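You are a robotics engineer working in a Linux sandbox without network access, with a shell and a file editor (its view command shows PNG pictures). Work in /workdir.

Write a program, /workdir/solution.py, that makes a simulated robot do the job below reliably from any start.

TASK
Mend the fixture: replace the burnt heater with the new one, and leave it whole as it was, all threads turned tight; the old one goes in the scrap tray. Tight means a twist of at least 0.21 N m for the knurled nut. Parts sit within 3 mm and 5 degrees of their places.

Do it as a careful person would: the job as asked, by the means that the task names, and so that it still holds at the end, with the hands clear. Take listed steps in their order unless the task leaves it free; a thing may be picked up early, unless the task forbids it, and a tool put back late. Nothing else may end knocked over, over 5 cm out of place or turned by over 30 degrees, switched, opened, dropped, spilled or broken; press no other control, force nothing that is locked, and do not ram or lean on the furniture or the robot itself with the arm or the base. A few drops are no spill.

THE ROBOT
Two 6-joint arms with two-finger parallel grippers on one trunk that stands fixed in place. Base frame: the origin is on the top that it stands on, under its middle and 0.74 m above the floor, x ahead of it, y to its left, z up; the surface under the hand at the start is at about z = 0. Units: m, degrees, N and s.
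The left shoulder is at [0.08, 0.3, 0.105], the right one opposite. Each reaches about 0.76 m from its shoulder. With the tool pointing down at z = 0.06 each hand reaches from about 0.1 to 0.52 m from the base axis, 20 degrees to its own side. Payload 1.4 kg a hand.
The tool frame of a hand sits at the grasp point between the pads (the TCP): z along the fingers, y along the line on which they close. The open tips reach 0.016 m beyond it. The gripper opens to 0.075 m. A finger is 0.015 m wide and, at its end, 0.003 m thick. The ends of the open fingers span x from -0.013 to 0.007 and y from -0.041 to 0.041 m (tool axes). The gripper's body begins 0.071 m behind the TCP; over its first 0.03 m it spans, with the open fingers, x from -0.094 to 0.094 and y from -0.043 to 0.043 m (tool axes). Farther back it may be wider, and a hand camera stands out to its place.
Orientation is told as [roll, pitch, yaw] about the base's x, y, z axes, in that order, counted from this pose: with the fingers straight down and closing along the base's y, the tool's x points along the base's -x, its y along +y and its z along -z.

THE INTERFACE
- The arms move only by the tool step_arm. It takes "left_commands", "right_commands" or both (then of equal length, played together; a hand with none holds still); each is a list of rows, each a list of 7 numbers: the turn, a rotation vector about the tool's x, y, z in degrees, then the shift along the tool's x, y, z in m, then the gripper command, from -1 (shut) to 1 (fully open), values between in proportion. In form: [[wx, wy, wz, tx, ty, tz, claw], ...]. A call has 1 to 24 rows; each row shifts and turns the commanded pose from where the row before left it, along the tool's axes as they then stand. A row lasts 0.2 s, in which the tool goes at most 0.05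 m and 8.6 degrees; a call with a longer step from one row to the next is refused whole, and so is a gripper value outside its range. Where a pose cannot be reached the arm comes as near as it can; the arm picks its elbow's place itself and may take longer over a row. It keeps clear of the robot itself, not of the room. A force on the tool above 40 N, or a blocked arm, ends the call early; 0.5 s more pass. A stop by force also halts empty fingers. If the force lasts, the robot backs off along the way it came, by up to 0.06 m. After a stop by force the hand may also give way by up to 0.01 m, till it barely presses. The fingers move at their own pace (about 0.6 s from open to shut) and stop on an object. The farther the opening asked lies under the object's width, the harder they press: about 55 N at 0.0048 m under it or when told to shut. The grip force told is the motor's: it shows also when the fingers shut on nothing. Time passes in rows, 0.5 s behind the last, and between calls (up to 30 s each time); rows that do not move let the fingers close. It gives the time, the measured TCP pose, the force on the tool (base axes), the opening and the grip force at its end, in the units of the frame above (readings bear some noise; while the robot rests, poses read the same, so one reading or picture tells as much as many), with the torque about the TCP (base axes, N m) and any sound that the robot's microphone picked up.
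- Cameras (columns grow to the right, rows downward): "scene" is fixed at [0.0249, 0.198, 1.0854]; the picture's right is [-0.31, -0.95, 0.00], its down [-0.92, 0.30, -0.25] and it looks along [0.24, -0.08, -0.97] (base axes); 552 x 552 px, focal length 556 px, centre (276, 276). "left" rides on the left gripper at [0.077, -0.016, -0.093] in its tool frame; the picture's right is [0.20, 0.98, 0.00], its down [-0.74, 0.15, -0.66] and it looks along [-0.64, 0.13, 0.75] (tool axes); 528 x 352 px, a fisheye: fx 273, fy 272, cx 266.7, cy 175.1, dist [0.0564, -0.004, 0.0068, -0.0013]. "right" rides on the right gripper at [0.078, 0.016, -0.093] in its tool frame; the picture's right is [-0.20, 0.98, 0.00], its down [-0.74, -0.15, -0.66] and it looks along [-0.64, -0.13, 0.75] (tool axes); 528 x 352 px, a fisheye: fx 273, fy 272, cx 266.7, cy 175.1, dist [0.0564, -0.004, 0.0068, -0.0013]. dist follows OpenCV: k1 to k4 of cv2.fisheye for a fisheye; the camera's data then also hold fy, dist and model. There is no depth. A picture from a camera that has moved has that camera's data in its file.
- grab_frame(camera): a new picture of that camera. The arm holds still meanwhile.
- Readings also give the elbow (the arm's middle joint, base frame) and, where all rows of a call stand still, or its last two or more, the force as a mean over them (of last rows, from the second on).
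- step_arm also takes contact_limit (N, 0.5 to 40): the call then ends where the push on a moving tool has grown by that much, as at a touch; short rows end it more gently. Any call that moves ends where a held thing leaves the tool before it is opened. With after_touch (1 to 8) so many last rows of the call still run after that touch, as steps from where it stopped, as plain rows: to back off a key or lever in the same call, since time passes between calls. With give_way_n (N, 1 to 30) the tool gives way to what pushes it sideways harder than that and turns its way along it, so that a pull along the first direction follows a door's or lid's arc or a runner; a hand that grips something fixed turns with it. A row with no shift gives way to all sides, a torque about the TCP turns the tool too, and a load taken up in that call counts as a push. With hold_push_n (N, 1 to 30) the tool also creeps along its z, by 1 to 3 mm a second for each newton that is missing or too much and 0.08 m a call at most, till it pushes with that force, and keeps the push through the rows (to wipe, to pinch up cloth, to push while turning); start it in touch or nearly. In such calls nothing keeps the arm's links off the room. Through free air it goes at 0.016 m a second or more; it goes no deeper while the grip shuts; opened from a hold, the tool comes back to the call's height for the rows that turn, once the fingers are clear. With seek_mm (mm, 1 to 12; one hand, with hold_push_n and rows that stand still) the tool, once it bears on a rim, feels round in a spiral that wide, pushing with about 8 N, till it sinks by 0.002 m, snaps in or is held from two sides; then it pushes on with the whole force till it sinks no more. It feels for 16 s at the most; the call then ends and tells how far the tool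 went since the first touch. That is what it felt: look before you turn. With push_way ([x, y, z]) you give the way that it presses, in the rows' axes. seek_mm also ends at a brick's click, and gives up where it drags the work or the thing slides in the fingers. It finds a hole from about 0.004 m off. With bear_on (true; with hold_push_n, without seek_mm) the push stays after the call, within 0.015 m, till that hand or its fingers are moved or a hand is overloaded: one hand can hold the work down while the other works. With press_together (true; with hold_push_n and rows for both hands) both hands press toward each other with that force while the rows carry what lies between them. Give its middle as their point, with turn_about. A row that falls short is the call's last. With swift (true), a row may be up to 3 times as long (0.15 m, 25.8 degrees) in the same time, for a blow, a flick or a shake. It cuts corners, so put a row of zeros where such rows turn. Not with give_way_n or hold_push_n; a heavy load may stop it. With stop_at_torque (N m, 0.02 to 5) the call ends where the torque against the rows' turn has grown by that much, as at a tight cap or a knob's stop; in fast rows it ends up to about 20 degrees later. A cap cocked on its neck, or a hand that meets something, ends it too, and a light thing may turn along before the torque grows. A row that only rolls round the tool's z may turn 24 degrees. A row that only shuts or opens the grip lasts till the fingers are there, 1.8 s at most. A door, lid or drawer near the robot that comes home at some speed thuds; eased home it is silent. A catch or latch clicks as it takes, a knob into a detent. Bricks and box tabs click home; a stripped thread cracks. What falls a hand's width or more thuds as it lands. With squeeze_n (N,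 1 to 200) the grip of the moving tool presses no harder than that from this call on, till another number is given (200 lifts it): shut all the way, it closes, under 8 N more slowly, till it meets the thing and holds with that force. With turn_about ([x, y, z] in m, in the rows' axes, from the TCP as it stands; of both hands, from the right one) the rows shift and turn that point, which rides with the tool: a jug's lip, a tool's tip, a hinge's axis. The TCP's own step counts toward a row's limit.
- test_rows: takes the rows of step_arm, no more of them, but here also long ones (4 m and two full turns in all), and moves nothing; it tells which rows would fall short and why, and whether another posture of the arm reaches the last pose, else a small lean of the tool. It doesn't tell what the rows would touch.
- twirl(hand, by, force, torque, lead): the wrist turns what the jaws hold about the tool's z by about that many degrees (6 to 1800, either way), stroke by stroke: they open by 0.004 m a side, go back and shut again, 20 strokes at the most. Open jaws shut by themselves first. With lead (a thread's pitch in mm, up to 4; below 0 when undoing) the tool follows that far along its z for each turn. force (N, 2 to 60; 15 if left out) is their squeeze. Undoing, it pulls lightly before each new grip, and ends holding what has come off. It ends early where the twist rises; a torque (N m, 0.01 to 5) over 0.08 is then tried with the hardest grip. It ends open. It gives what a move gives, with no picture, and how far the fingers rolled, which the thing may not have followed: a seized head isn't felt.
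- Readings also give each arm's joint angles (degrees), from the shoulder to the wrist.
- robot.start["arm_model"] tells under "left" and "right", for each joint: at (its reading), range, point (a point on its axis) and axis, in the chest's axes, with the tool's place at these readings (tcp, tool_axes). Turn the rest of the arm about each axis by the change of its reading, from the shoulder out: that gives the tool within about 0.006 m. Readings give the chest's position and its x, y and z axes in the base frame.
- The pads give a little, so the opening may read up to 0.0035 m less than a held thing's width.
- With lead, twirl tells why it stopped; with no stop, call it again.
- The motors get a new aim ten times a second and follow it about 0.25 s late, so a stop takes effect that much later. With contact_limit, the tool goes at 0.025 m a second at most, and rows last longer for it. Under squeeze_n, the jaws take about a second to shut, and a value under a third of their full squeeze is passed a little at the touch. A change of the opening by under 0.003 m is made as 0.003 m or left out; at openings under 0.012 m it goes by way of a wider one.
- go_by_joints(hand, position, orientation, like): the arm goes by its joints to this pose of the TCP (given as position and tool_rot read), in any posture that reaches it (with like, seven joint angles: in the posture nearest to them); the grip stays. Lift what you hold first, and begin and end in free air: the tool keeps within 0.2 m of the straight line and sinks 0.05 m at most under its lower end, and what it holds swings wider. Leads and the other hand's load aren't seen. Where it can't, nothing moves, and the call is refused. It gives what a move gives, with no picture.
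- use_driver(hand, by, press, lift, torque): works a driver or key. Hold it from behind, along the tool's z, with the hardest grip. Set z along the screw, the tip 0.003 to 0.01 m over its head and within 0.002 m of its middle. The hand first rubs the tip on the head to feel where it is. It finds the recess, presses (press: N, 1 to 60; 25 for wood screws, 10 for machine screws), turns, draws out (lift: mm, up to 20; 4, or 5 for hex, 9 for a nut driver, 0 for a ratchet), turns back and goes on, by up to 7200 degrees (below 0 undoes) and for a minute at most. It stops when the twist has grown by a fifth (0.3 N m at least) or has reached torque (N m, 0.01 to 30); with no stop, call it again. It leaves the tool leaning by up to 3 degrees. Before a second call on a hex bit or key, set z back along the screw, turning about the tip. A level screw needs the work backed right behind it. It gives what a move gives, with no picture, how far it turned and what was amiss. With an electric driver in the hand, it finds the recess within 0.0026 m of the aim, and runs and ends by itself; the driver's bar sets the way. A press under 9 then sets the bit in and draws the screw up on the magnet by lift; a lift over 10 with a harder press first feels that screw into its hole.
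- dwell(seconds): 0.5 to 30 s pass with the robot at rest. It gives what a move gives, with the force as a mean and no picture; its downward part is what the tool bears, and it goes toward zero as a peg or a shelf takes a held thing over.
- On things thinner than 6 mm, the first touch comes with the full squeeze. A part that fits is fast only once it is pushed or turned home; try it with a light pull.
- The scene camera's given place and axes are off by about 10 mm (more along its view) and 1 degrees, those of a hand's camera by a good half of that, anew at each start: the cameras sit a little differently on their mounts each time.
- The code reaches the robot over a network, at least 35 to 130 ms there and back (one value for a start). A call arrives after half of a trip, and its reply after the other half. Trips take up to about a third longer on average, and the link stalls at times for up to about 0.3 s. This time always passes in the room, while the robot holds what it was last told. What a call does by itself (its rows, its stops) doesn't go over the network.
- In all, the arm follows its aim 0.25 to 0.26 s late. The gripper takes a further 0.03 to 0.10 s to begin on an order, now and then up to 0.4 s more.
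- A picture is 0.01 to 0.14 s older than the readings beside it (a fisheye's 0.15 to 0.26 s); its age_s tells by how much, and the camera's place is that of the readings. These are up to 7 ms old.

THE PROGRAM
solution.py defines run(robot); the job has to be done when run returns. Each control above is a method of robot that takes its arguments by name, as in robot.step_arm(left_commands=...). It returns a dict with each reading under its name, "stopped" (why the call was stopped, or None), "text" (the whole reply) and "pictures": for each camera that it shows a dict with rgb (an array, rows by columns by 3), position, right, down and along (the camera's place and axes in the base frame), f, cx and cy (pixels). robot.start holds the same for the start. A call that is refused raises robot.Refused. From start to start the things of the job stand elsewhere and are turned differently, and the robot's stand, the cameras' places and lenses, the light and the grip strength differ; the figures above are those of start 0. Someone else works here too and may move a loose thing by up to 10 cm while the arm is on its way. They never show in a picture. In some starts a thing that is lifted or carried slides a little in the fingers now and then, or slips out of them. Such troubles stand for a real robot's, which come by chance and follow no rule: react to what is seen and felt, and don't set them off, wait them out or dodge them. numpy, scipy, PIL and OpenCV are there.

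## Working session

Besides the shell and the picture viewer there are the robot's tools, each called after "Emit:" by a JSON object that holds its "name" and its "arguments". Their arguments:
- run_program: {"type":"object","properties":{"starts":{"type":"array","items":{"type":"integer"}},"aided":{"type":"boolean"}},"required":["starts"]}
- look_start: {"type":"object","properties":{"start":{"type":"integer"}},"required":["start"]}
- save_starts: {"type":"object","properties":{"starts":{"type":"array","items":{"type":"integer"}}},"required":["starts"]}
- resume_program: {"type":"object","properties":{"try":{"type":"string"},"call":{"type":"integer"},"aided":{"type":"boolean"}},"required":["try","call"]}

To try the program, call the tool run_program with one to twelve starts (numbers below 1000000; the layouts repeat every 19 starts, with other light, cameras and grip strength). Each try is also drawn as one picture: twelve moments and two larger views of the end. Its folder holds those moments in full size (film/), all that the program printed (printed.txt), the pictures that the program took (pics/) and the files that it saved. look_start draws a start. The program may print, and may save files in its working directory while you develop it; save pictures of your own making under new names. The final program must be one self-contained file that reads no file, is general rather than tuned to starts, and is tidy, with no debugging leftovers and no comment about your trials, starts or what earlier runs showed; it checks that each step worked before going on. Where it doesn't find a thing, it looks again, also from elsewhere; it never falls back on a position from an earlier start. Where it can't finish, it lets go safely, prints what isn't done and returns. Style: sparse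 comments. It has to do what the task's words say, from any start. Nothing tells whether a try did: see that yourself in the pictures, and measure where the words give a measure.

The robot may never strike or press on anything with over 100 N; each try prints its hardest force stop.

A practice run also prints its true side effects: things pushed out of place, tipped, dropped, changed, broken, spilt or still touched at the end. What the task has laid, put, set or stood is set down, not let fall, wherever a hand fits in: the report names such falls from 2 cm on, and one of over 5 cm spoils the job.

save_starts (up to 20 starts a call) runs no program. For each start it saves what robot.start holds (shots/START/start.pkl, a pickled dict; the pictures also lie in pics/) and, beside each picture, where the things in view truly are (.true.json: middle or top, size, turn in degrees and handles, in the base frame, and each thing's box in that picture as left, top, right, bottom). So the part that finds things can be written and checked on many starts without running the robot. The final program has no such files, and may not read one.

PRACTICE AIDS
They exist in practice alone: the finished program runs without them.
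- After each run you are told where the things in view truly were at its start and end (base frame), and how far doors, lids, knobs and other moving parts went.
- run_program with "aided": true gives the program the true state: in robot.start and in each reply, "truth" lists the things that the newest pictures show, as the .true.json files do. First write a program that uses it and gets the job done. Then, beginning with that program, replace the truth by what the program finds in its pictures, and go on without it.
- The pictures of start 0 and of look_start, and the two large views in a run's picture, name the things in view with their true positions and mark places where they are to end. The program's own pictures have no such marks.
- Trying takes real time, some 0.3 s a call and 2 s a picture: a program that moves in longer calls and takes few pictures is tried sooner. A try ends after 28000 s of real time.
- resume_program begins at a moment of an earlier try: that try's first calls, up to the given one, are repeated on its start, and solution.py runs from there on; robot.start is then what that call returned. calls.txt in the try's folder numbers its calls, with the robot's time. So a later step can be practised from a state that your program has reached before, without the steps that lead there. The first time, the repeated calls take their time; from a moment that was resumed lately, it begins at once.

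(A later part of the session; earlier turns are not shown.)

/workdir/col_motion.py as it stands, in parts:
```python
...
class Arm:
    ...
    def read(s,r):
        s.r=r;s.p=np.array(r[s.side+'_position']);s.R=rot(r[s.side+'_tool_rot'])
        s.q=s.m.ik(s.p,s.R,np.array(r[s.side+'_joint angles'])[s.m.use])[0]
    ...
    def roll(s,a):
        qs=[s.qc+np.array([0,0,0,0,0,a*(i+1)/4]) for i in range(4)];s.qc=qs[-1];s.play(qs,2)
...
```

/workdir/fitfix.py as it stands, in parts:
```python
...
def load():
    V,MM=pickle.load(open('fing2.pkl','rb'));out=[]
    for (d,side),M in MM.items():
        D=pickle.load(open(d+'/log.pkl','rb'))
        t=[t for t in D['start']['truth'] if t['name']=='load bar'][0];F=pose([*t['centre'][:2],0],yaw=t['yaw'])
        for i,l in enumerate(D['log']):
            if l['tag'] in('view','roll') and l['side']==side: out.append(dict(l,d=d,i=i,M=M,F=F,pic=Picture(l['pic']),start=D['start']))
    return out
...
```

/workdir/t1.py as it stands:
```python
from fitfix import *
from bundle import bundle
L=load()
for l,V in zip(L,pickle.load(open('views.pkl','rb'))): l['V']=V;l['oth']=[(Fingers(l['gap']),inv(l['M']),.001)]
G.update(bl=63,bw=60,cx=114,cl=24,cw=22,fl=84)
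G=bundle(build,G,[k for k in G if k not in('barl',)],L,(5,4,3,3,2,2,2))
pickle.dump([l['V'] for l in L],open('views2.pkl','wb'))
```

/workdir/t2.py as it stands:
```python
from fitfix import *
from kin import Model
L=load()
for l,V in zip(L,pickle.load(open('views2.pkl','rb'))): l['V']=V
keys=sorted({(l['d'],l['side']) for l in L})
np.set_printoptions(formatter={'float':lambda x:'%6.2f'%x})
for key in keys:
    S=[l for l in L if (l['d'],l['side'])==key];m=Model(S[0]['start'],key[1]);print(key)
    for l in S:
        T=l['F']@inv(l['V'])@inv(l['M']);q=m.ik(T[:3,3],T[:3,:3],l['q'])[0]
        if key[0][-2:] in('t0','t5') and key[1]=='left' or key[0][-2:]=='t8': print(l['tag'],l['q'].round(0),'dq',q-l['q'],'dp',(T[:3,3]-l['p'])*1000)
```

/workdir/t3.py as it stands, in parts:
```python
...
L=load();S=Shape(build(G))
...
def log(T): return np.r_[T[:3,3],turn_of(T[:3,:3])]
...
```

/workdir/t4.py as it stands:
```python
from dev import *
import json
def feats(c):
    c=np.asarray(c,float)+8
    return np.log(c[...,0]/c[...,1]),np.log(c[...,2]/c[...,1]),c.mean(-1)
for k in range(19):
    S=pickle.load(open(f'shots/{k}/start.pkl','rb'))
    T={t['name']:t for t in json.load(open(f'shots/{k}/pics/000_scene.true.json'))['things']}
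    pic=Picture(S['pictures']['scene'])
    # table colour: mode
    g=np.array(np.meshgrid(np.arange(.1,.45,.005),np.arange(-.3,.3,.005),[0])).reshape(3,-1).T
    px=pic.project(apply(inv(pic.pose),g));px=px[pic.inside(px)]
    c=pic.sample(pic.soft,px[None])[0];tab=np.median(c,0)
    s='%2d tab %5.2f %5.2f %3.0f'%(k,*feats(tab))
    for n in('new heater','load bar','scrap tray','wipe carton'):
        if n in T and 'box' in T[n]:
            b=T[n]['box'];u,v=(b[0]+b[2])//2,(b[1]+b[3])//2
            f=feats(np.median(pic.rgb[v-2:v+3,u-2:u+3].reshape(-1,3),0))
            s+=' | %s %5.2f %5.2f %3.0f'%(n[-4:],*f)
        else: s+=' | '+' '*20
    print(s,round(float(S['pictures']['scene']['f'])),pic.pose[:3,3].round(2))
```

View /workdir/v/a.png

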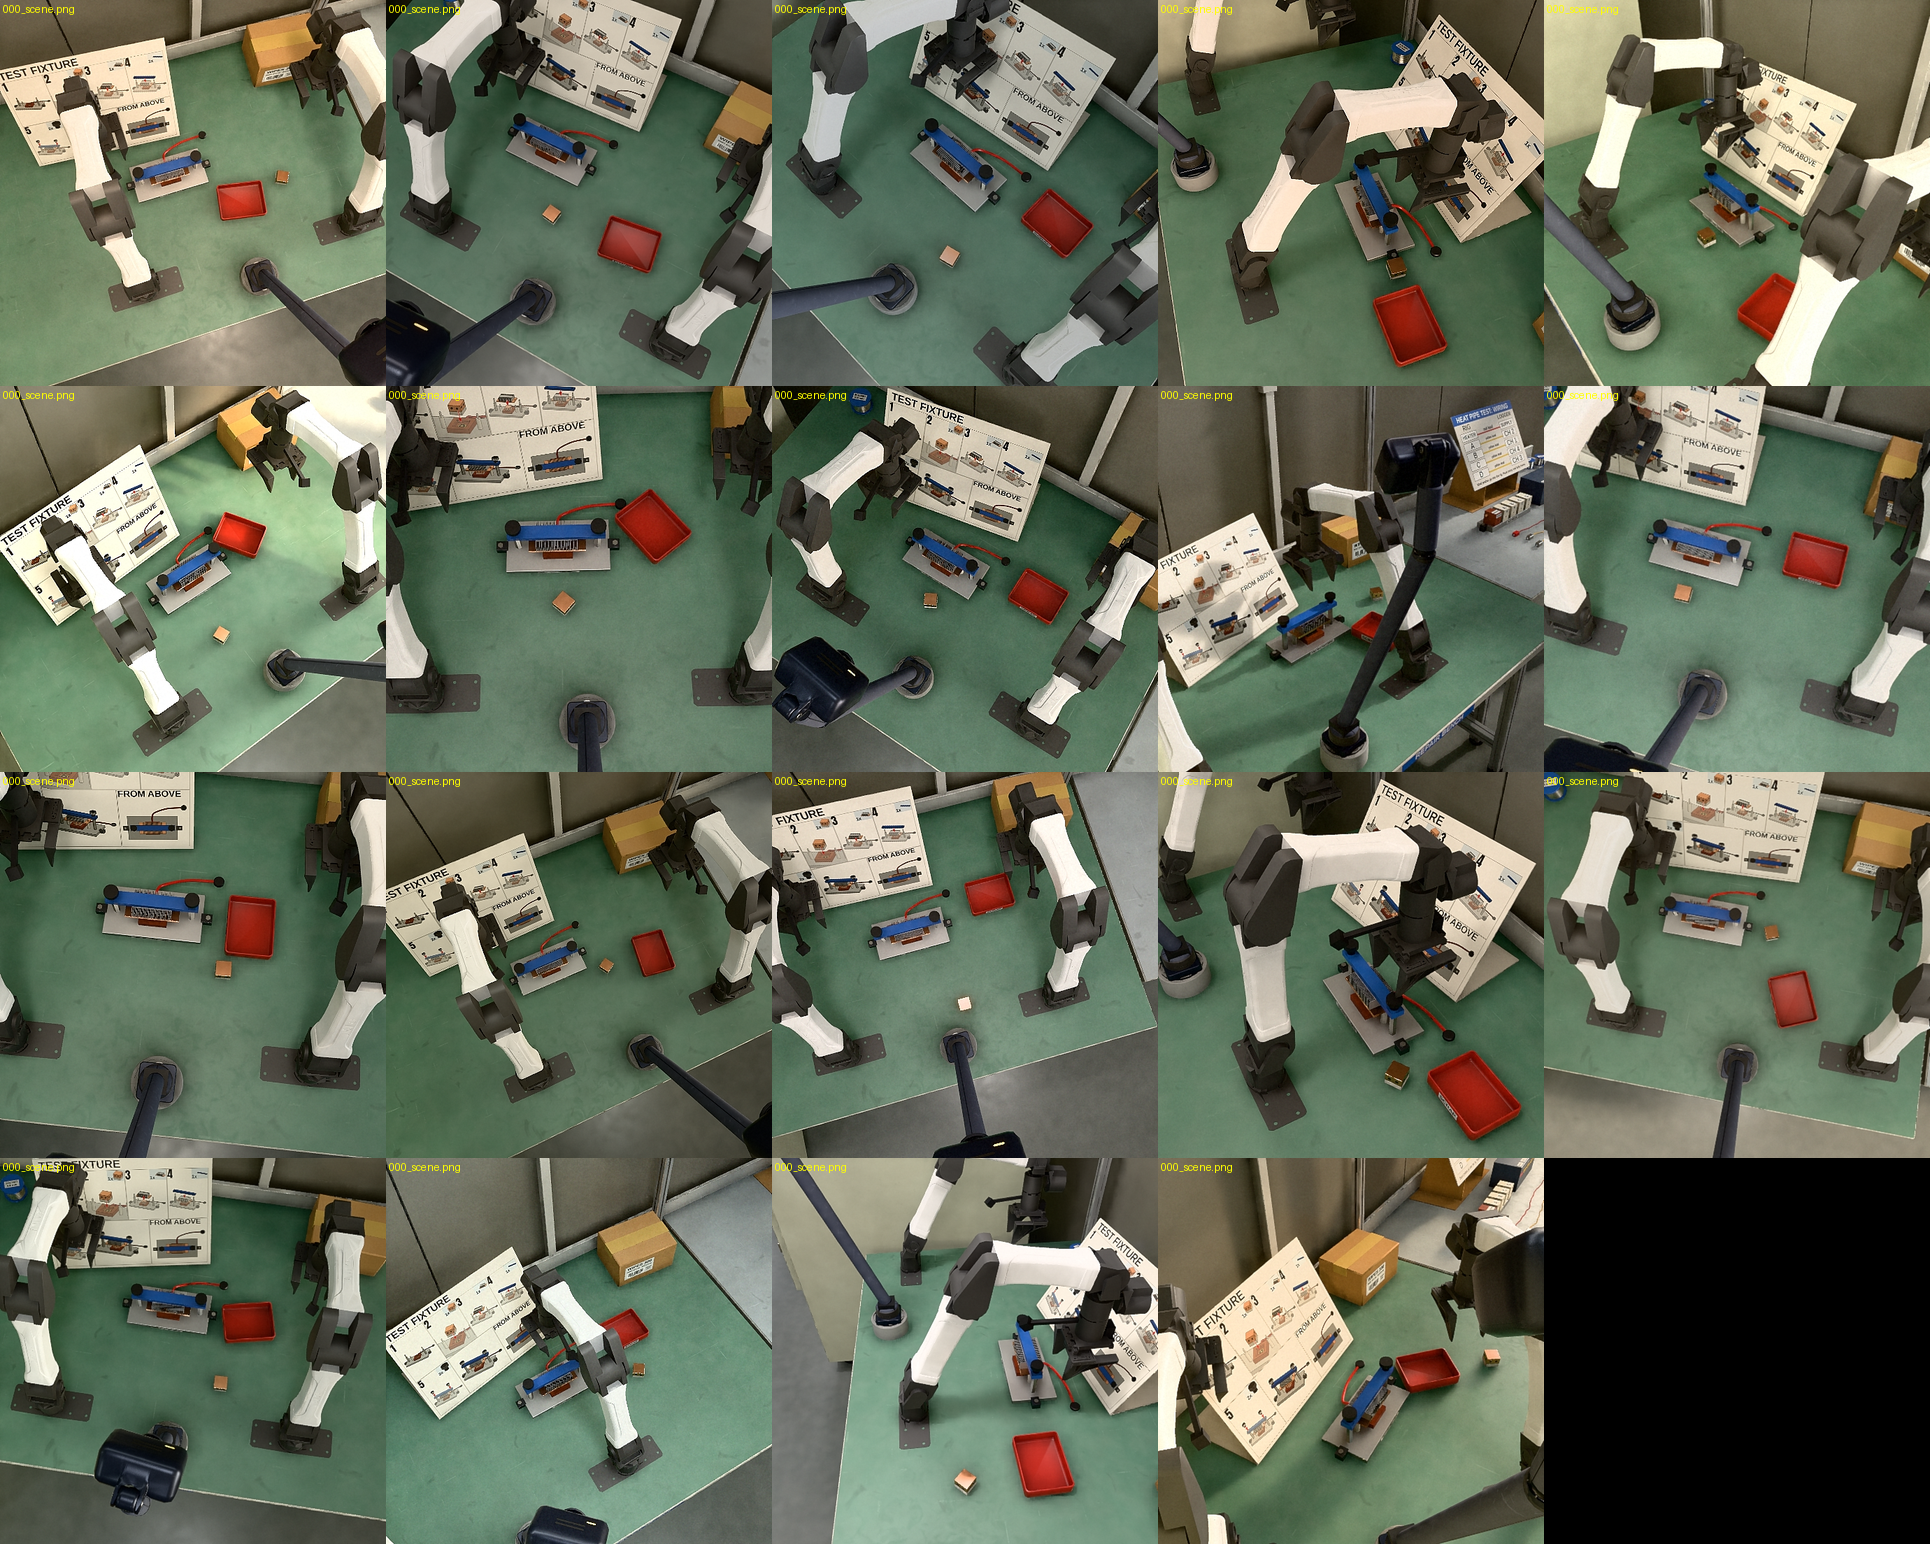

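```bash
cd /workdir; mkdir -p old; cp src/geo.py old/geo.py; mv t1.py t2.py t3.py t4.py fitfing.py fitfing2.py fitfix.py col_motion.py old/
cat > src/geo.py <<'E'
import itertools

import cv2
import numpy as np
from scipy.spatial import ConvexHull
from scipy.spatial.transform import Rotation

MM = 0.001
DEG = np.pi / 180
UP = np.array([0.0, 0.0, 1.0])
FLIP = np.diag([-1.0, 1.0, -1.0, 1.0])
norm = np.linalg.norm


class Trouble(Exception):
    pass


# Geometry


def turn(vector):
    return cv2.Rodrigues(np.asarray(vector, float))[0]


def turn_of(matrix):
    return Rotation.from_matrix(matrix[:3, :3]).as_rotvec()


def pose(place=(0, 0, 0), axes=None, yaw=0.0):
    T = np.eye(4)
    T[:3, :3] = turn(UP * yaw) if axes is None else Rotation.from_matrix(axes).as_matrix()
    T[:3, 3] = place
    return T


def inv(T):
    back = np.eye(4)
    back[:3, :3] = T[:3, :3].T
    back[:3, 3] = -T[:3, :3].T @ T[:3, 3]
    return back


def apply(T, points):
    return np.asarray(points, float) @ T[:3, :3].T + T[:3, 3]


def nudge(change):
    T = np.eye(4)
    T[:3, :3] = turn(change[3:])
    T[:3, 3] = change[:3]
    return T


def nudge_of(T):
    return np.r_[T[:3, 3], turn_of(T)]


def raised(T, height):
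    return pose(UP * height) @ T


def at_height(T, z):
    return raised(T, z - T[2, 3])


def yaw_of(T):
    return np.arctan2(-T[0, 1], T[1, 1])


def wrap(angle, period=2 * np.pi):
    return (angle + period / 2) % period - period / 2


def spread(shift, tilt):
    return np.diag(np.r_[np.ones(3) * shift * MM, np.ones(3) * tilt * DEG] ** 2)


def lattice(*axes):
    return np.stack(np.meshgrid(*axes, indexing="ij"), -1).reshape(-1, len(axes))


class Shape:
    """Edge points, with the faces that meet there, and the convex solids that can hide them."""

    def __init__(self, edges=(), solids=()):
        self.edges = np.array(edges, float).reshape(-1, 13)
        self.points, self.steps, self.face_a, self.face_b = np.split(self.edges[:, :12], 4, 1)
        self.rounded = self.edges[:, 12] > 0
        self.solids = list(solids)

    def __add__(self, other):
        return Shape(np.r_[self.edges, other.edges], self.solids + other.solids)

    def moved(self, T):
        R = T[:3, :3].T
        edges = np.c_[apply(T, self.points), self.steps @ R, self.face_a @ R, self.face_b @ R, self.rounded]
        return Shape(edges, [(normals @ R, offsets + normals @ R @ T[:3, 3]) for normals, offsets in self.solids])

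    def bulk(self, grow=0.0):
        return Shape([], [(normals, offsets + grow) for normals, offsets in self.solids])

    def depth(self, view, rays):
        """How far along each ray from the camera the shape begins; view is its pose in the camera's frame."""
        origin, local = inv(view)[:3, 3], rays @ view[:3, :3]
        nearest = np.full(len(rays), np.inf)
        for normals, offsets in self.solids:
            along = normals @ local.T
            t = (offsets - 0.2 * MM - normals @ origin)[:, None] / np.where(np.abs(along) < 1e-12, 1e-12, along)
            enter = np.where(along < 0, t, 0).max(0)
            leave = np.where(along >= 0, t, np.inf).min(0)
            nearest = np.minimum(nearest, np.where(enter < leave, enter, np.inf))
        return nearest

    def showing(self, picture, view, screen):
        """Indices of the edge points that show; screen holds what else may hide them, in the camera's frame."""
        sight = inv(view)[:3, 3] - self.points
        a, b = (sight * self.face_a).sum(1) > 0, (sight * self.face_b).sum(1) > 0
        points = apply(view, self.points)
        index = np.flatnonzero(np.where(self.rounded, a != b, a | b) & (points[:, 2] > 0.01) & picture.inside(picture.project(points)))
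        index = index[self.depth(view, points[index]) > 1]
        return index[screen.depth(np.eye(4), points[index]) > 1]


def line(a, b, face_a, face_b, rounded=False):
    a, b = np.array(a) * MM, np.array(b) * MM
    n = max(1, round(norm(b - a) / (1.5 * MM)))
    return [np.r_[a + (b - a) * (i + 0.5) / n, (b - a) / n, face_a, face_b, rounded] for i in range(n)]


def prism(corners, low, high, edges="tbs"):
    """An upright prism in mm; edges names those to look for: top, bottom, sides."""
    corners = np.asarray(corners, float)
    sides = np.roll(corners, -1, 0) - corners
    out = np.c_[sides[:, 1], -sides[:, 0], np.zeros(len(sides))] / norm(sides, axis=1)[:, None]
    rows = []
    for i, (a, b) in enumerate(zip(corners, corners + sides)):
        if "t" in edges:
            rows += line([*a, high], [*b, high], UP, out[i])
        if "b" in edges:
            rows += line([*a, low], [*b, low], -UP, out[i])
        if "s" in edges:
            rows += line([*a, low], [*a, high], out[i - 1], out[i], len(corners) > 4)
    return Shape(rows, [(np.r_[out, [UP, -UP]], np.r_[(out[:, :2] * corners).sum(1), high, -low] * MM)])


def box(length, width, low, high, edges="tbs", x=0, y=0):
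    return prism(np.array([[-1, -1], [1, -1], [1, 1], [-1, 1]]) * [length / 2, width / 2] + [x, y], low, high, edges)


def rod(diameter, low, high, edges="tbs", x=0, y=0):
    angles = np.arange(24) * 15 * DEG
    return prism(np.c_[np.cos(angles), np.sin(angles)] * diameter * 0.502 + [x, y], low, high, edges)


def hull(corners):
    planes = np.unique(ConvexHull(np.array(corners) * MM).equations.round(7), axis=0)
    return Shape([], [(planes[:, :3], -planes[:, 3])])


# Pictures


class Picture:
    def __init__(self, data):
        self.rgb = data["rgb"]
        self.pose = pose(data["position"], np.c_[data["right"], data["down"], data["along"]])
        self.focal = np.array([data["f"], data.get("fy", data["f"])])
        self.centre = np.array([data["cx"], data["cy"]]) - 0.5
        self.dist = data["dist"] if data.get("model") == "fisheye" else None
        self.size = np.array(self.rgb.shape[1::-1])
        self.soft = cv2.GaussianBlur(self.rgb.astype(np.float32), (0, 0), 0.5)
        self.slope = [cv2.Scharr(self.soft, -1, *d) / 32 for d in ((1, 0), (0, 1))]
        self.level = cv2.GaussianBlur(self.soft.mean(2), (0, 0), 2) + 30
        self.fields = {}

    def bend(self, angle):
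        a, k = angle * angle, self.dist
        return angle * (1 + a * (k[0] + a * (k[1] + a * (k[2] + a * k[3]))))

    def project(self, points):
        xy, z = points[..., :2], points[..., 2:]
        if self.dist is None:
            return xy / np.maximum(z, 1e-3) * self.focal + self.centre
        r = np.hypot(xy[..., :1], xy[..., 1:]) + 1e-12
        return xy / r * self.bend(np.minimum(np.arctan2(r, z), 1.6)) * self.focal + self.centre

    def inside(self, pixels, margin=3):
        return ((pixels > margin) & (pixels < self.size - 1 - margin)).all(-1)

    def nearest(self, pixels):
        at = np.clip(np.rint(pixels), 0, self.size - 1).astype(int)
        return at[..., 1], at[..., 0]

    def sample(self, image, pixels):
        p = pixels.astype(np.float32)
        return cv2.remap(image, p[..., 0], p[..., 1], cv2.INTER_LINEAR, borderMode=cv2.BORDER_REPLICATE)

    def outline(self, points, steps):
        """Pixels, normals and weights of edge points given in the camera's frame."""
        pixels = self.project(points)
        way = self.project(points + steps) - pixels
        length = np.hypot(way[..., 0], way[..., 1]) + 1e-9
        return pixels, way[..., ::-1] * [1, -1] / length[..., None], np.minimum(length, 4) / 4

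    def field(self, reach):
        """Edge strength for eight directions, smeared over some pixels."""
        if reach not in self.fields:
            gx, gy = self.slope
            xx, xy, yy = (cv2.GaussianBlur((a * b).sum(2), (0, 0), 0.8) for a, b in ((gx, gx), (gx, gy), (gy, gy)))
            angle = 0.5 * np.arctan2(2 * xy, xx - yy)
            contrast = np.maximum(np.hypot(xx - yy, 2 * xy) ** 0.5 - 1.5, 0) / self.level
            strength = contrast**2 / (contrast**2 + 0.08**2)
            disc = cv2.getStructuringElement(cv2.MORPH_ELLIPSE, (reach // 2 * 2 + 1,) * 2)
            layers = [cv2.dilate(strength * np.cos(angle - k * np.pi / 8) ** 16, disc) for k in range(8)]
            layers = np.array([cv2.GaussianBlur(layer, (0, 0), reach / 2.5) for layer in layers])
            self.fields[reach] = layers - 0.6 * layers.mean(0)
        return self.fields[reach]

    def support(self, points, steps, reach):
        """How well each of many sets of edge points lies on edges."""
        pixels, normals, _ = self.outline(points, steps)
        way = np.rint(np.arctan2(normals[..., 1], normals[..., 0]) * 8 / np.pi).astype(int) % 8
        return np.where(self.inside(pixels), self.field(reach)[(way, *self.nearest(pixels))], 0.1).mean(-1)

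    def edges_near(self, pixels, normals, reach):
        """Offsets and strengths (0 to 1) of the best few edges across each point."""
        spots = pixels[:, None] + np.arange(-reach - 1, reach + 2)[:, None] * normals[:, None]
        gx, gy = (self.sample(g, spots) for g in self.slope)
        nx, ny = normals[:, 0, None, None], normals[:, 1, None, None]
        across = norm(gx * nx + gy * ny, axis=2)
        along = norm(gx * ny - gy * nx, axis=2)
        a, b, c = across[:, :-2], across[:, 1:-1], across[:, 2:]
        contrast = (np.maximum(across - 1.5 * along - 1, 0) / self.sample(self.level, spots))[:, 1:-1]
        strength = np.where((b >= a) & (b > c) & self.inside(spots[:, 1:-1], 1), contrast**2 / (contrast**2 + 0.07**2), 0)
        offsets = np.arange(-reach, reach + 1) + np.clip((a - c) / np.minimum(2 * (a + c - 2 * b), -1e-6), -0.5, 0.5)
        best = np.argsort(-strength, 1)[:, :5]
        return np.take_along_axis(offsets, best, 1), np.take_along_axis(strength, best, 1)


class Fit:
    """A shape's edges fitted to one or more pictures, each given as (picture, shape, screen).

    guess is the expected pose in the camera's frame, slack its covariance as a nudge.
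    """

    def __init__(self, sights, guess, slack, view, reaches):
        self.view, self.found, self.length, self.info = view, 0.0, 0.0, np.zeros((6, 6))
        prior = np.linalg.inv(slack)
        for reach in reaches:
            parts = [part for part in (self.measure(*sight, reach) for sight in sights) if part]
            if not parts:
                return
            J, offsets, strength, weight = map(np.concatenate, zip(*parts))
            off = nudge_of(inv(guess) @ self.view)
            change = np.zeros(6)
            for width in np.geomspace(reach / 2, max(0.6, reach / 6), 6):
                match = strength * np.exp(-0.5 * ((offsets - (J @ change)[:, None]) / width) ** 2)
                share = match / (match.sum(1, keepdims=True) + 0.15) * weight[:, None] / (3 * width**2)
                info = J.T @ (J * share.sum(1)[:, None])
                change = np.linalg.solve(info + prior, J.T @ (share * offsets).sum(1) - prior @ off)
            self.view = self.view @ nudge(change)
        found = (strength * np.exp(-0.5 * (offsets - (J @ change)[:, None]) ** 2)).max(1)
        self.length, self.found, self.info = weight.sum(), found @ weight / weight.sum(), info

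    def measure(self, picture, shape, screen, reach):
        index = shape.showing(picture, self.view, screen)
        if len(index) < 8:
            return None
        axes, local = self.view[:3, :3].T, shape.points[index]
        points = apply(self.view, local)
        pixels, normals, weight = picture.outline(points, shape.steps[index] @ axes)
        pull = np.stack([((picture.project(points + 1e-5 * axis) - pixels) * normals).sum(1) for axis in axes], 1) / 1e-5
        return np.c_[pull, np.cross(local, pull)], *picture.edges_near(pixels, normals, reach), weight


def match(sights, guess, slack):
    """The best fit among poses drawn from the slack, narrowing down in rounds."""
    random = np.random.default_rng(0)
    sets = []
    for picture, shape, screen in sights:
        index = shape.showing(picture, guess, screen)
        if len(index) >= 8:
            index = random.permutation(index)[: 160 // len(sights)]
            sets.append((picture, shape.points[index], shape.steps[index]))
    fits = [Fit(sights, guess, slack, guess, (4, 3, 2))]
    if not sets:
        return fits[0]
    root = np.linalg.cholesky(slack)
    picture, points, _ = sets[0]
    moved = [picture.project(apply(guess @ nudge(change), points)) - picture.project(apply(guess, points)) for change in root.T]
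    stray = np.sqrt(np.square(moved).sum(0).mean())
    draws = random.normal(size=(int(np.clip(6 * stray**2, 200, 4000)), 6)) * 1.2
    for reach in (r for r in (9, 5, 3) if r < 2 * stray):
        changes = draws @ root.T
        axes = (guess[:3, :3] @ Rotation.from_rotvec(changes[:, 3:]).as_matrix()).transpose(0, 2, 1)
        places = apply(guess, changes[:, None, :3])
        score = np.mean([p.support(points @ axes + places, steps @ axes, reach) for p, points, steps in sets], 0)
        best = draws[np.argsort(0.002 * (draws**2).sum(1) - score)[:12]]
        fits.append(Fit(sights, guess, slack, guess @ nudge(root @ best[0]), (reach, 3, 2)))
        draws = np.r_[best, np.repeat(best, 50, 0) + random.normal(size=(600, 6)) * min(0.6, 0.6 * reach / stray)]
    return max(fits, key=lambda fit: fit.found * fit.length**0.5)
E
cat > src/arm.py <<'E'
# Arms

TRAVEL = 0.16
WIDEST = 0.075
LIMIT_MARGIN = 1.7 * DEG
FRICTION = np.array([0.37, 0.2, 0.85, 0.78, 0.75, 0.62]) * DEG
SAG = np.array([0, -0.2, 0, -0.08, 0, 0]) * DEG
JERK = 0.12 * DEG
SUBSETS = [list(s) for n in range(1, 7) for s in itertools.combinations(range(6), n)]


def fingers(gap, eye_y):
    """The fingers' outline and bulk in the tool's frame, for a camera at that y."""
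    shape = box(76, 130, -120, -57, "", x=-31)
    for side in (-1, 1):
        def spot(x, y, z):
            return [x, side * (y + gap / MM / 2), z]

        near = [1, 0, 0]
        edges = line(spot(5.6, 3.2, 14.7), spot(5.6, 7.4, -9.2), near, near) + line(spot(5.6, 8.5, -12.4), spot(5.6, 22.9, -47.3), near, near)
        if gap / 2 - side * eye_y > 0.012:
            edges += line(spot(-9.8, -0.2, 11.9), spot(-44.6, 1.8, -27.4), near, near) + line(spot(4.9, 0.3, 16.4), spot(-7.2, -0.3, 14.2), near, near)
        shape += Shape(edges)
        slices = [[spot(x, y, z) for x in (5.6, far) for y in (0, out)] for z, far, out in ((16, -8, 3), (-10.5, -29, 7.7), (-49, -63, 23.7), (-90, -63, 25))]
        shape += hull(slices[0] + slices[1]) + hull(slices[1] + slices[2] + slices[3])
    return shape


class Arm:
    """Moves one arm in joint space, making up for its friction and for the errors of its readings."""

    def __init__(self, robot, side):
        start = robot.start
        model = start["arm_model"][side]
        chest = pose(start["chest position"], np.transpose(start["chest axes"]))
        self.robot, self.name = robot, side
        self.used = [i for i, axis in enumerate(model["axis"]) if norm(axis) > 0.5]
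        self.zero = np.array(model["at"])[self.used] * DEG
        self.low, self.high = np.array(model["range"])[self.used].T * DEG + [[LIMIT_MARGIN], [-LIMIT_MARGIN]]
        self.pivots = apply(chest, model["point"])[self.used]
        axes = np.array(model["axis"])[self.used] @ chest[:3, :3].T
        self.axes = axes / norm(axes, axis=1)[:, None]
        self.rest = chest @ pose(model["tcp"], np.transpose(model["tool_axes"]))
        self.base = self.pivots[0, :2]
        self.offset, self.drift = np.zeros(6), np.zeros(6)
        self.q, self.moved = self.zero, np.zeros(6)
        self.read(start)
        self.aim = self.q
        self.opening = WIDEST
        self.mount = inv(self.chain(self.q)[0]) @ Picture(start["pictures"][side]).pose
        self.ready = False

    def chain(self, q):
        """The tool's pose, and each joint's pivot and axis."""
        T, pivots, axes = np.eye(4), [], []
        for pivot, axis, angle in zip(self.pivots, self.axes, q - self.zero):
            pivots.append(T[:3, :3] @ pivot + T[:3, 3])
            axes.append(T[:3, :3] @ axis)
            R = turn(axis * angle)
            T[:3, 3] += T[:3, :3] @ (pivot - R @ pivot)
            T[:3, :3] = T[:3, :3] @ R
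        return T @ self.rest, np.array(pivots), np.array(axes)

    def solve(self, goal, q, error=None):
        """Joint readings for a true pose; at a joint's limit the tool leans."""
        low, high = (self.low, self.high) if error is None else (-np.inf, np.inf)
        error = self.offset + self.drift if error is None else error
        weight = np.array([1, 1, 1, 0.01, 0.01, 0.01])
        for _ in range(40):
            T, pivots, axes = self.chain(q + error)
            miss = weight * np.r_[goal[:3, 3] - T[:3, 3], turn_of(goal @ inv(T))]
            J = (weight * np.c_[np.cross(axes, T[:3, 3] - pivots), axes]).T
            step, free = np.zeros(6), np.ones(6, bool)
            for _ in range(3):
                A = J[:, free]
                step[free] = np.linalg.solve(A.T @ A + 1e-7 * np.eye(free.sum()), A.T @ (miss - J[:, ~free] @ step[~free]))
                step *= min(1, 0.3 / max(np.abs(step).max(), 1e-9))
                allowed = np.clip(q + step, low, high) - q
                blocked = np.abs(allowed - step) > 1e-9
                step, free = allowed, free & ~blocked
                if not blocked.any() or not free.any():
                    break
            q = q + step
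            if np.abs(step).max() < 1e-5:
                break
        return q

    def tool(self, q=None):
        return self.chain((self.q if q is None else q) + self.offset + self.drift)[0]

    def camera(self):
        return self.tool() @ self.mount

    def sway(self, point):
        """How a point that rides on the camera moves with each unknown."""
        _, pivots, axes = self.chain(self.q + self.offset + self.drift)
        return np.tile(np.c_[np.cross(axes, point - pivots), axes].T, 2)

    def correct(self, change):
        self.offset, self.drift = self.offset + change[:6], self.drift + change[6:]

    def polar(self, T):
        """Bearing and distance from the arm's base, height, and the tool's yaw from that bearing."""
        x, y = T[:2, 3] - self.base
        bearing = np.arctan2(y, x)
        return np.array([bearing, np.hypot(x, y), T[2, 3], wrap(yaw_of(T) - bearing)])

    def upright(self, bearing, distance, z, roll):
        return pose([*(self.base + distance * np.array([np.cos(bearing), np.sin(bearing)])), z], yaw=bearing + roll) @ FLIP

    def read(self, reply):
        axes = Rotation.from_euler("xyz", reply[self.name + "_tool_rot"], degrees=True).as_matrix()
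        seed = np.array(reply[self.name + "_joint angles"])[self.used] * DEG
        q = self.solve(pose(reply[self.name + "_position"], axes) @ FLIP, seed, 0.0)
        self.moved += np.abs(q - self.q)
        self.q, self.gap = q, reply[self.name + "_finger_gap"]
        return reply

    def band(self, q):
        """How far each joint's aim has to lead it before it moves."""
        return FRICTION + np.eye(6)[1] * 3.3 * DEG * self.polar(self.chain(q)[0])[1]

    def send(self, aims, hold=1, **options):
        """Plays joint aims as rows; gives the reason if they were cut short."""
        rows, last, claw = [], self.chain(self.aim)[0], 2 * self.opening / WIDEST - 1
        for aim in aims:
            T = self.chain(aim)[0]
            shift, spin = np.split(nudge_of(inv(last) @ T), 2)
            n = int(max(norm(spin) / (8.3 * DEG), norm(shift) / 0.048)) + 1
            rows += [np.r_[spin / n / DEG, shift / n @ turn(spin * i / n), claw].tolist() for i in range(n)]
            last, self.aim = T, aim
        rows += [[0.0] * 6 + [claw]] * hold
        for chunk in np.array_split(np.array(rows), (len(rows) + 23) // 24):
            reply = self.read(self.robot.step_arm(**{self.name + "_commands": chunk.tolist()}, **options))
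            if reply["stopped"] or "out of reach" in reply["text"]:
                self.aim = self.q
                return reply["stopped"] or "out of reach"
        return None

    def follow(self, path, free=True, gentle=False, **options):
        """Follows joint readings. In free air, where the joints come to rest tells where their aim is."""
        before, anchor, aim, way, aims = self.q, self.q, self.aim, np.zeros(6), []
        for q in path:
            moves = np.abs(q - anchor) > 0.06 * DEG
            way = np.where(moves, np.sign(q - anchor), way)
            lead = way * self.band(q) + SAG
            if gentle and not aims:
                aims.append(np.where(moves, anchor + lead, aim))
            aim, anchor = np.where(moves, q + lead, aim), np.where(moves, q, anchor)
            aims.append(aim)
        stop = self.send(aims, **options)
        if free and not stop:
            band = self.band(self.q)
            slid = (way != 0) & (np.abs(self.q - before) > 0.08 * DEG)
            lag = self.aim - self.q - SAG
            self.aim = self.q + SAG + np.where(slid, 0.3 * lag + 0.7 * way * band, np.clip(lag, -1.3 * band, 1.3 * band))
        return stop

    def trace(self, goals):
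        path = [self.q]
        for goal in goals:
            path.append(self.solve(goal, path[-1]))
        return path[1:]

    def move(self, goal, step=0.025, **options):
        """Goes in a straight line, slowing at the end."""
        start = self.tool()
        change = nudge_of(inv(start) @ goal)
        n = int(max(norm(change[:3]) / step, norm(change[3:]) / (7.5 * DEG))) + 1
        shares = [*np.arange(1, n) / n, 1 - 0.3 / n, 1]
        return self.follow(self.trace(start @ nudge(change * s) for s in shares), gentle=step < 0.015, **options)

    def swing(self, goal):
        """Goes round the base to an upright pose."""
        start, end = self.polar(self.tool()), self.polar(goal)
        change = end - start
        n = int(max(norm(goal[:3, 3] - self.tool()[:3, 3]) / 0.035, abs(change[0] + change[3]) / (7.8 * DEG), abs(change[3]) / (12 * DEG))) + 1
        shares = [*np.arange(1, n) / n, 1 - 0.3 / n, 1]
        return self.follow(self.trace(self.upright(*(start + change * s)) for s in shares))

    def settle(self, goal, weight=(1, 1, 0.5, 0.03, 0.03, 0.03), tries=4):
        """Trims the pose with those joints whose jerks cost the least."""
        goal = self.tool(self.solve(goal, self.q))
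        for _ in range(tries):
            T = self.tool()
            miss = np.r_[goal[:3, 3] - T[:3, 3], turn_of(goal @ inv(T))] * weight
            J = self.sway(T[:3, 3])[:, :6] * np.array(weight)[:, None]
            jerks = (JERK * norm(J, axis=0)) ** 2
            best, least = None, miss @ miss - (0.1 * MM) ** 2
            for subset in SUBSETS:
                change = np.zeros(6)
                change[subset] = np.linalg.lstsq(J[:, subset], miss, rcond=None)[0]
                change = np.clip(self.q + change, np.minimum(self.low, self.q), np.maximum(self.high, self.q)) - self.q
                cost = norm(miss - J @ change) ** 2 + 0.5 * jerks[subset].sum()
                if cost < least:
                    best, least = change, cost
            if best is None or self.follow([self.q + best], gentle=True):
                break

    def relax(self):
        self.send([self.q + SAG])

    def grip(self, opening):
        self.opening = min(opening, WIDEST)
        self.send([], hold=2)

    def grab(self):
        return Picture(self.robot.grab_frame(camera=self.name)["pictures"][self.name])

    def find_mount(self):
        """Finds where the camera really sits from how it sees the fingers."""
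        sights = []
        for opening in (0.015, 0.03, 0.055, WIDEST):
            self.grip(opening)
            sights.append((self.grab(), self.gap))
        nominal = inv(self.mount)
        for slack in (spread(7, 0.6), spread(1.5, 0.6)):
            shapes = [(picture, Shape(fingers(gap, self.mount[1, 3]).edges), Shape()) for picture, gap in sights]
            guess = inv(self.mount)
            guess[:3, :3] = nominal[:3, :3]
            fit = match(shapes, guess, slack)
            self.mount = inv(fit.view)
        return fit.found
E
cat > src/parts.py <<'E'
# The parts, in mm; x runs along the bar


def base_shape():
    shape = box(210.5, 110, 0, 10.6, "t") + box(60, 60, 10.6, 24.3)
    for side in (-1, 1):
        shape += rod(13, 10.6, 70, "s", x=80 * side) + rod(12, 10.6, 44, "s", x=49 * side) + box(25, 20.5, 0, 14.3, "t", x=113 * side)
    return shape


class Thing:
    def __init__(self, name, shape, size, colour, period=180, seat=None, width=0, depth=0):
        self.name, self.shape, self.colour = name, shape, colour
        self.size, self.period = np.array(size) * MM, period * DEG
        self.seat = None if seat is None else pose(np.array(seat) * MM)
        self.width, self.depth = width * MM, depth * MM
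        self.pose = None

    def correct(self, change):
        self.pose = self.pose @ pose([*change[:2], 0], yaw=change[2])


def make_nut(side):
    return Thing("nut", rod(29.5, 14.3, 24) + rod(16, 0, 14.3, "sb"), (30, 30, 24), "dark", 0, (80 * side, 0, 85), 29.5, 17)


def make_heater(name, colour):
    return Thing(name, box(32, 32, 0, 28), (32, 32, 28), colour, 90, (0, 0, 18), 32, 17)


def make_bar():
    return Thing("bar", box(188, 25.7, 0, 12), (188, 26, 12), "blue", 180, (0, 0, 73), 26, 9)


def make_sink():
    return Thing("heat sink", box(111.5, 54, 0, 6) + box(77.5, 54, 6, 27, "s"), (112, 54, 27), "other", 180, (0, 0, 46), 54, 18)
E
cat > src/belief.py <<'E'
# What is where

OFFSET_SPREAD = np.array([1.5, 1.5, 2, 2.5, 2.5, 2.5]) * DEG
DRIFT_SPREAD = np.array([0.25, 0.2, 0.25, 0.35, 0.35, 0.35]) * DEG
PLAY = np.array([0.1, 0.03, 0.05, 0.1, 0.15, 0.15]) * DEG


class Overview:
    name = "scene"

    def __init__(self, picture):
        self.pose = picture.pose

    def camera(self):
        return self.pose

    def sway(self, point):
        return np.block([[np.eye(3), np.cross(np.eye(3), point - self.pose[:3, 3]).T], [np.zeros((3, 3)), np.eye(3)]])

    def correct(self, change):
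        self.pose = pose(self.pose[:3, 3] + change[:3], turn(change[3:]) @ self.pose[:3, :3])


class Belief:
    """A Kalman filter over the errors of the cameras' poses and the places of resting things."""

    def __init__(self):
        self.slots, self.cov = {}, np.zeros((0, 0))

    def reset(self, owner, spreads):
        if owner not in self.slots:
            self.slots[owner] = len(self.cov) + np.arange(len(spreads))
            self.cov = np.pad(self.cov, (0, len(spreads)))
        slot = self.slots[owner]
        self.cov[slot, :] = self.cov[:, slot] = 0
        self.cov[slot, slot] = np.square(spreads)

    def age(self, arm):
        """Lets go of what was known of an arm's passing errors as it moves."""
        slot, keep = self.slots[arm][6:], np.exp(-norm(arm.moved) / (60 * DEG))
        self.cov[slot, :] *= keep
        self.cov[:, slot] *= keep
        self.cov[slot, slot] += (1 - keep**2) * DRIFT_SPREAD**2 + PLAY**2 * np.minimum(arm.moved / (0.3 * DEG), 1)
        arm.drift, arm.moved = arm.drift * keep, np.zeros(6)

    def expect(self, eye, thing):
        """The thing's pose in the camera's frame, its covariance, and how it hangs on the unknowns."""
        H = np.zeros((6, len(self.cov)))
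        H[:, self.slots[eye]] = -np.kron(np.eye(2), thing.pose[:3, :3].T) @ eye.sway(thing.pose[:3, 3])
        H[[0, 1, 5], self.slots[thing]] = 1
        return inv(eye.camera()) @ thing.pose, H @ self.cov @ H.T + spread(0.1, 0.05), H

    def update(self, eye, thing, fit):
        guess, slack, H = self.expect(eye, thing)
        gain = self.cov @ H.T @ np.linalg.inv(slack)
        change = gain @ nudge_of(inv(guess) @ fit.view)
        self.cov -= gain @ (slack - np.linalg.inv(np.linalg.inv(slack) + fit.info)) @ gain.T
        self.cov = (self.cov + self.cov.T) / 2
        for owner, slot in self.slots.items():
            owner.correct(change[slot])
E
cat > devtop.py <<'E'
import pickle, time, sys, base64, zlib
np.set_printoptions(linewidth=200, suppress=True, precision=2)
LOG = []
class Spy:
    def __init__(s, robot):
        s.r = robot; s.n = 0; s.start = robot.start; s.Refused = robot.Refused; s.last = robot.start
    def __getattr__(s, k):
        f = getattr(s.r, k)
        def g(**kw):
            out = f(**kw); s.n += 1
            if 't' in out: s.last = out
            LOG.append(('call', s.n, k, kw, {a: b for a, b in out.items() if a != 'pictures'}))
            if k == 'grab_frame': s.pic = out['pictures'][kw['camera']]; s.truth = out.get('truth')
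            if out.get('stopped') or 'out of reach' in out['text']: print('  !', s.n, k, out.get('stopped'), [l[:200] for l in out['text'].split('\n') if 'reach' in l])
            return out
        return g
def dump():
    pickle.dump(LOG, open('log.pkl', 'wb'))
E
cat > exp1.py <<'E'
def run(robot):
    try: work(Spy(robot))
    finally: dump()
def work(robot):
    T={t['name']:t for t in robot.start['truth']}
    LOG.append(('start',{k:v for k,v in robot.start.items() if k!='pictures'}))
    fx=Thing('fixture',None,(210,110,109),'blue');fx.pose=pose([*T['load bar']['centre'][:2],0],yaw=T['load bar']['yaw']*DEG)
    nuts=[make_nut(-1),make_nut(1)];bar=make_bar();sink=make_sink();old=make_heater('old','dark')
    seated=[*nuts,bar,sink,old]
    B=Belief();a=Arm(robot,'left');B.reset(a,np.r_[OFFSET_SPREAD,DRIFT_SPREAD]);B.reset(fx,[.001,.001,.2*DEG])
    held=[]
    def look(tag=''):
        B.age(a);pic=a.grab();sh=base_shape()
        for p in seated: sh+=p.shape.moved(p.seat)
        scr=fingers(a.gap,a.mount[1,3]).bulk(.001)
        for p,h in held: scr+=p.shape.bulk(.002).moved(h)
        scr=scr.moved(inv(a.mount))
        g,S,H=B.expect(a,fx);before=a.tool();t0=time.time()
        fit=match([(pic,sh,scr)],g,S)
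        if fit.found>.35 and fit.length>40: B.update(a,fx,fit)
        d=a.tool()
        print(robot.n,tag,'found %.2f len %d'%(fit.found,fit.length),'moved',(d[:3,3]-before[:3,3])/MM,turn_of(d@inv(before))/DEG,'tool',apply(inv(fx.pose),d[:3,3])/MM,'%.1fs'%(time.time()-t0))
        LOG.append(('pic',robot.n,tag,dict(pic=robot.pic,q=a.q,gap=a.gap,mount=a.mount,view=fit.view,info=fit.info,tool=d,fx=fx.pose,seated=[p.name for p in seated],truth=robot.truth,held=[(p.name,h) for p,h in held])))
    def G(x,y,z,yaw): return fx.pose@pose(np.array([x,y,z])*MM,yaw=yaw*DEG)@FLIP
    def err(goal,tag=''): print('   ',tag,'err',(a.tool()[:3,3]-goal[:3,3])/MM,turn_of(a.tool()@inv(goal))/DEG,'gap',a.gap)
    a.move(at_height(a.tool(),TRAVEL))
    a.swing(a.upright(-10*DEG,.24,TRAVEL,-40*DEG))
    m0=a.mount;print('mount',a.find_mount(),nudge_of(a.mount@inv(m0))/np.r_[[MM]*3,[DEG]*3])
    a.swing(G(0,-20,160,90));look('first');look('again')
    a.swing(G(0,0,155,30));look('second')
    a.swing(G(0,0,150,90));look('third')
    for j in range(6):
        for s in(1,-1,-1,1):
            a.follow([a.q+np.eye(6)[j]*s*(.7 if j!=3 else .5)*DEG],gentle=True);look('play%d %d'%(j,s))
    def park(p,xy,yaw):
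        h=held[0][1];goal=pose([*xy,0],yaw=yaw)@inv(h)
        a.move(at_height(a.tool(),TRAVEL),.008);look('lifted')
        a.swing(at_height(goal,TRAVEL));look('carried');a.move(raised(goal,.012));a.settle(raised(goal,.012));err(raised(goal,.012),'hover')
        a.move(raised(goal,-.004),.004,free=False);err(goal,'down')
        a.grip(p.width+.02);a.move(raised(goal,.03),.01);held.clear();a.grip(WIDEST);look('parked')
        a.move(at_height(goal,.09));look('parked');a.move(at_height(goal,TRAVEL));look('parked')
    for nut,x,xy in zip(nuts,(-80,80),((.27,.36),(.27,.43))):
        a.swing(G(x,0,155,70));look('over')
        a.move(G(x,0,130,70),.01);look('near');a.settle(G(x,0,130,70));look('near');err(G(x,0,130,70))
        a.grip(.05);a.move(G(x,0,108,70),.006);a.settle(G(x,0,108,70));look('at');a.settle(G(x,0,108,70));err(G(x,0,108,70))
        q0=a.q
        for k in range(4):
            r=a.read(robot.twirl(hand='left',by=-1800,force=25,lead=-1.0));print(r['text'][:400].split('\nt:')[0],'|',a.gap,(a.q-q0)/DEG);LOG.append(('text',r['text']))
            if a.gap<.0305: break
        a.opening=0;a.aim=a.q;seated.remove(nut)
        held.append((nut,inv(G(x,0,108,0))@fx.pose@nut.seat));look('off')
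        park(nut,xy,0*DEG)
    for p,xy,yaw in((bar,(.33,.42),0),(sink,(.22,.16),0),(old,(.214,-.025),0)):
        z=(p.seat[2,3]+p.size[2]-p.depth)/MM+16
        a.swing(G(0,0,155,90));look('bare');a.swing(G(0,0,155,0));look('over')
        a.grip(p.width+.02);a.move(G(0,0,z+25,0),.01);look('near');a.settle(G(0,0,z+25,0))
        a.move(G(0,0,z,0),.006);a.settle(G(0,0,z,0));look('at');a.settle(G(0,0,z,0));err(G(0,0,z,0));a.grip(0);err(G(0,0,z,0),'shut');a.relax()
        seated.remove(p);held.append((p,inv(G(0,0,z,0))@fx.pose@p.seat));look('held')
        for dz in(8,20,35): a.move(G(0,0,z+dz,0),.004,free=False);err(G(0,0,z+dz,0),'lift');look('lift')
        if p is bar: xy,yaw=(.36,.40),-90*DEG+20*DEG
        if p is sink: xy,yaw=(.235,.19),-90*DEG
        if p is old: held[0]=(p,raised(held[0][1],.004));yaw=-90*DEG
        park(p,xy,yaw)
    for g in(G(0,0,155,90),G(0,0,150,0),G(0,-30,130,90),G(-60,0,135,60),G(60,0,135,90),G(0,-70,125,90)):
        a.move(at_height(a.tool(),TRAVEL));a.swing(at_height(g,TRAVEL));a.move(g);look('empty')
    a.move(at_height(a.tool(),TRAVEL))
E
cat > build.py <<'E'
import sys
parts=['geo','arm','parts','belief']
src='\n\n'.join(open(f'src/{p}.py').read() for p in parts)
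for f in sys.argv[1:]: src+='\n\n'+open(f).read()
open('solution.py','w').write(src)
E
python3 build.py devtop.py exp1.py; cat > t.py <<'E'
from solution import *
class R: start=pickle.load(open('shots/0/start.pkl','rb'))
a=Arm(R,'left');print(a.mount.round(4),a.q/DEG)
import time;t=time.time()
for r in(.15,.2,.3,.36,.383,.396,.42,.46):
  for z in(.02,.06,.108,.125,.16):
    g=a.upright(-.5,r,z,.3);q=a.solve(g,a.q);T=a.tool(q);print('%5.1f(%4.1f)'%(norm(turn_of(T@inv(g)))/DEG,norm(T[:3,3]-g[:3,3])/MM),end=' ')
  print(r)
print(time.time()-t)
D=pickle.load(open('runs/006_start0/log.pkl','rb'))
for d in('0','5','13','8'):
  D=pickle.load(open(f'runs/006_start{d}/log.pkl','rb'))
  for side in('left','right'):
    R.start=D['start'];a=Arm(R,side);L=[l for l in D['log'] if l['tag']=='fingers' and l['side']==side][3::-1];m0=a.mount
    def grip(o): a.cur=L.pop(0);a.gap=a.cur['gap']
    a.grip=grip;a.grab=lambda:Picture(a.cur['pic']);t=time.time();f=a.find_mount()
    print(d,side,round(f,2),(a.mount[:3,3]-m0[:3,3])/MM,turn_of(a.mount@inv(m0))/DEG,(pickle.load(open('fing2.pkl','rb'))[1].get((f'runs/006_start{d}',side),m0)[:3,3]-a.mount[:3,3])/MM,round(time.time()-t,1))
E
python3 t.py
```

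```text
[[ 0.2  -0.74 -0.64  0.08]
 [ 0.98  0.15  0.13 -0.02]
 [ 0.   -0.66  0.76 -0.09]
 [ 0.    0.    0.    1.  ]] [ 0.52 24.74 76.41 79.04 89.3   0.71]
  0.0( 0.0)   0.0( 0.0)   0.0( 0.0)   0.0( 0.0)   0.0( 0.0) 0.15
  0.0( 0.0)   0.0( 0.0)   0.0( 0.0)   0.0( 0.0)   0.0( 0.0) 0.2
  0.0( 0.0)   0.0( 0.0)   0.0( 0.0)   0.0( 0.0)   0.0( 0.0) 0.3
  0.0( 0.0)   0.0( 0.0)   0.0( 0.0)   0.0( 0.0)   4.2( 0.0) 0.36
  0.0( 0.0)   0.0( 0.0)   0.0( 0.0)   0.6( 0.0)   6.5( 0.0) 0.383
  0.0( 0.0)   0.0( 0.0)   0.0( 0.0)   2.2( 0.0)   7.9( 0.0) 0.396
  0.0( 0.0)   0.0( 0.0)   2.8( 0.0)   5.3( 0.0)  10.7( 0.1) 0.42
  0.0( 0.0)   3.0( 0.0)   8.8( 0.1)  11.1( 0.1)  16.1( 0.1) 0.46
0.06279492378234863
0 left 0.95 [5.98 0.31 1.19] [-0.21  0.04 -0.11] [ 1.37 -0.28  0.21] 1.4
0 right 0.97 [10.54  3.82  0.59] [ 0.37 -0.37 -0.01] [1.36 0.27 0.23] 1.3
5 left 0.86 [-8.69  4.81  8.02] [0.25 0.   0.35] [ 1.37 -0.27  0.2 ] 1.4
5 right 0.92 [-5.92  0.27 -8.17] [-0.15 -0.29 -0.01] [1.39 0.38 0.29] 1.3
13 left 0.9 [-7.24 -2.79  0.2 ] [-0.6   0.06 -0.35] [ 7.24  2.79 -0.2 ] 1.3
13 right 0.92 [-13.79  -4.72  12.33] [0.01 0.42 0.06] [1.37 0.3  0.22] 1.4
8 left 0.81 [  7.06   0.55 -10.12] [-0.47  0.28  0.21] [-7.06 -0.55 10.12] 1.4
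8 right 0.95 [ 5.21 -3.44 -9.98] [-0.29 -0.   -0.45] [1.37 0.36 0.17] 1.3
```

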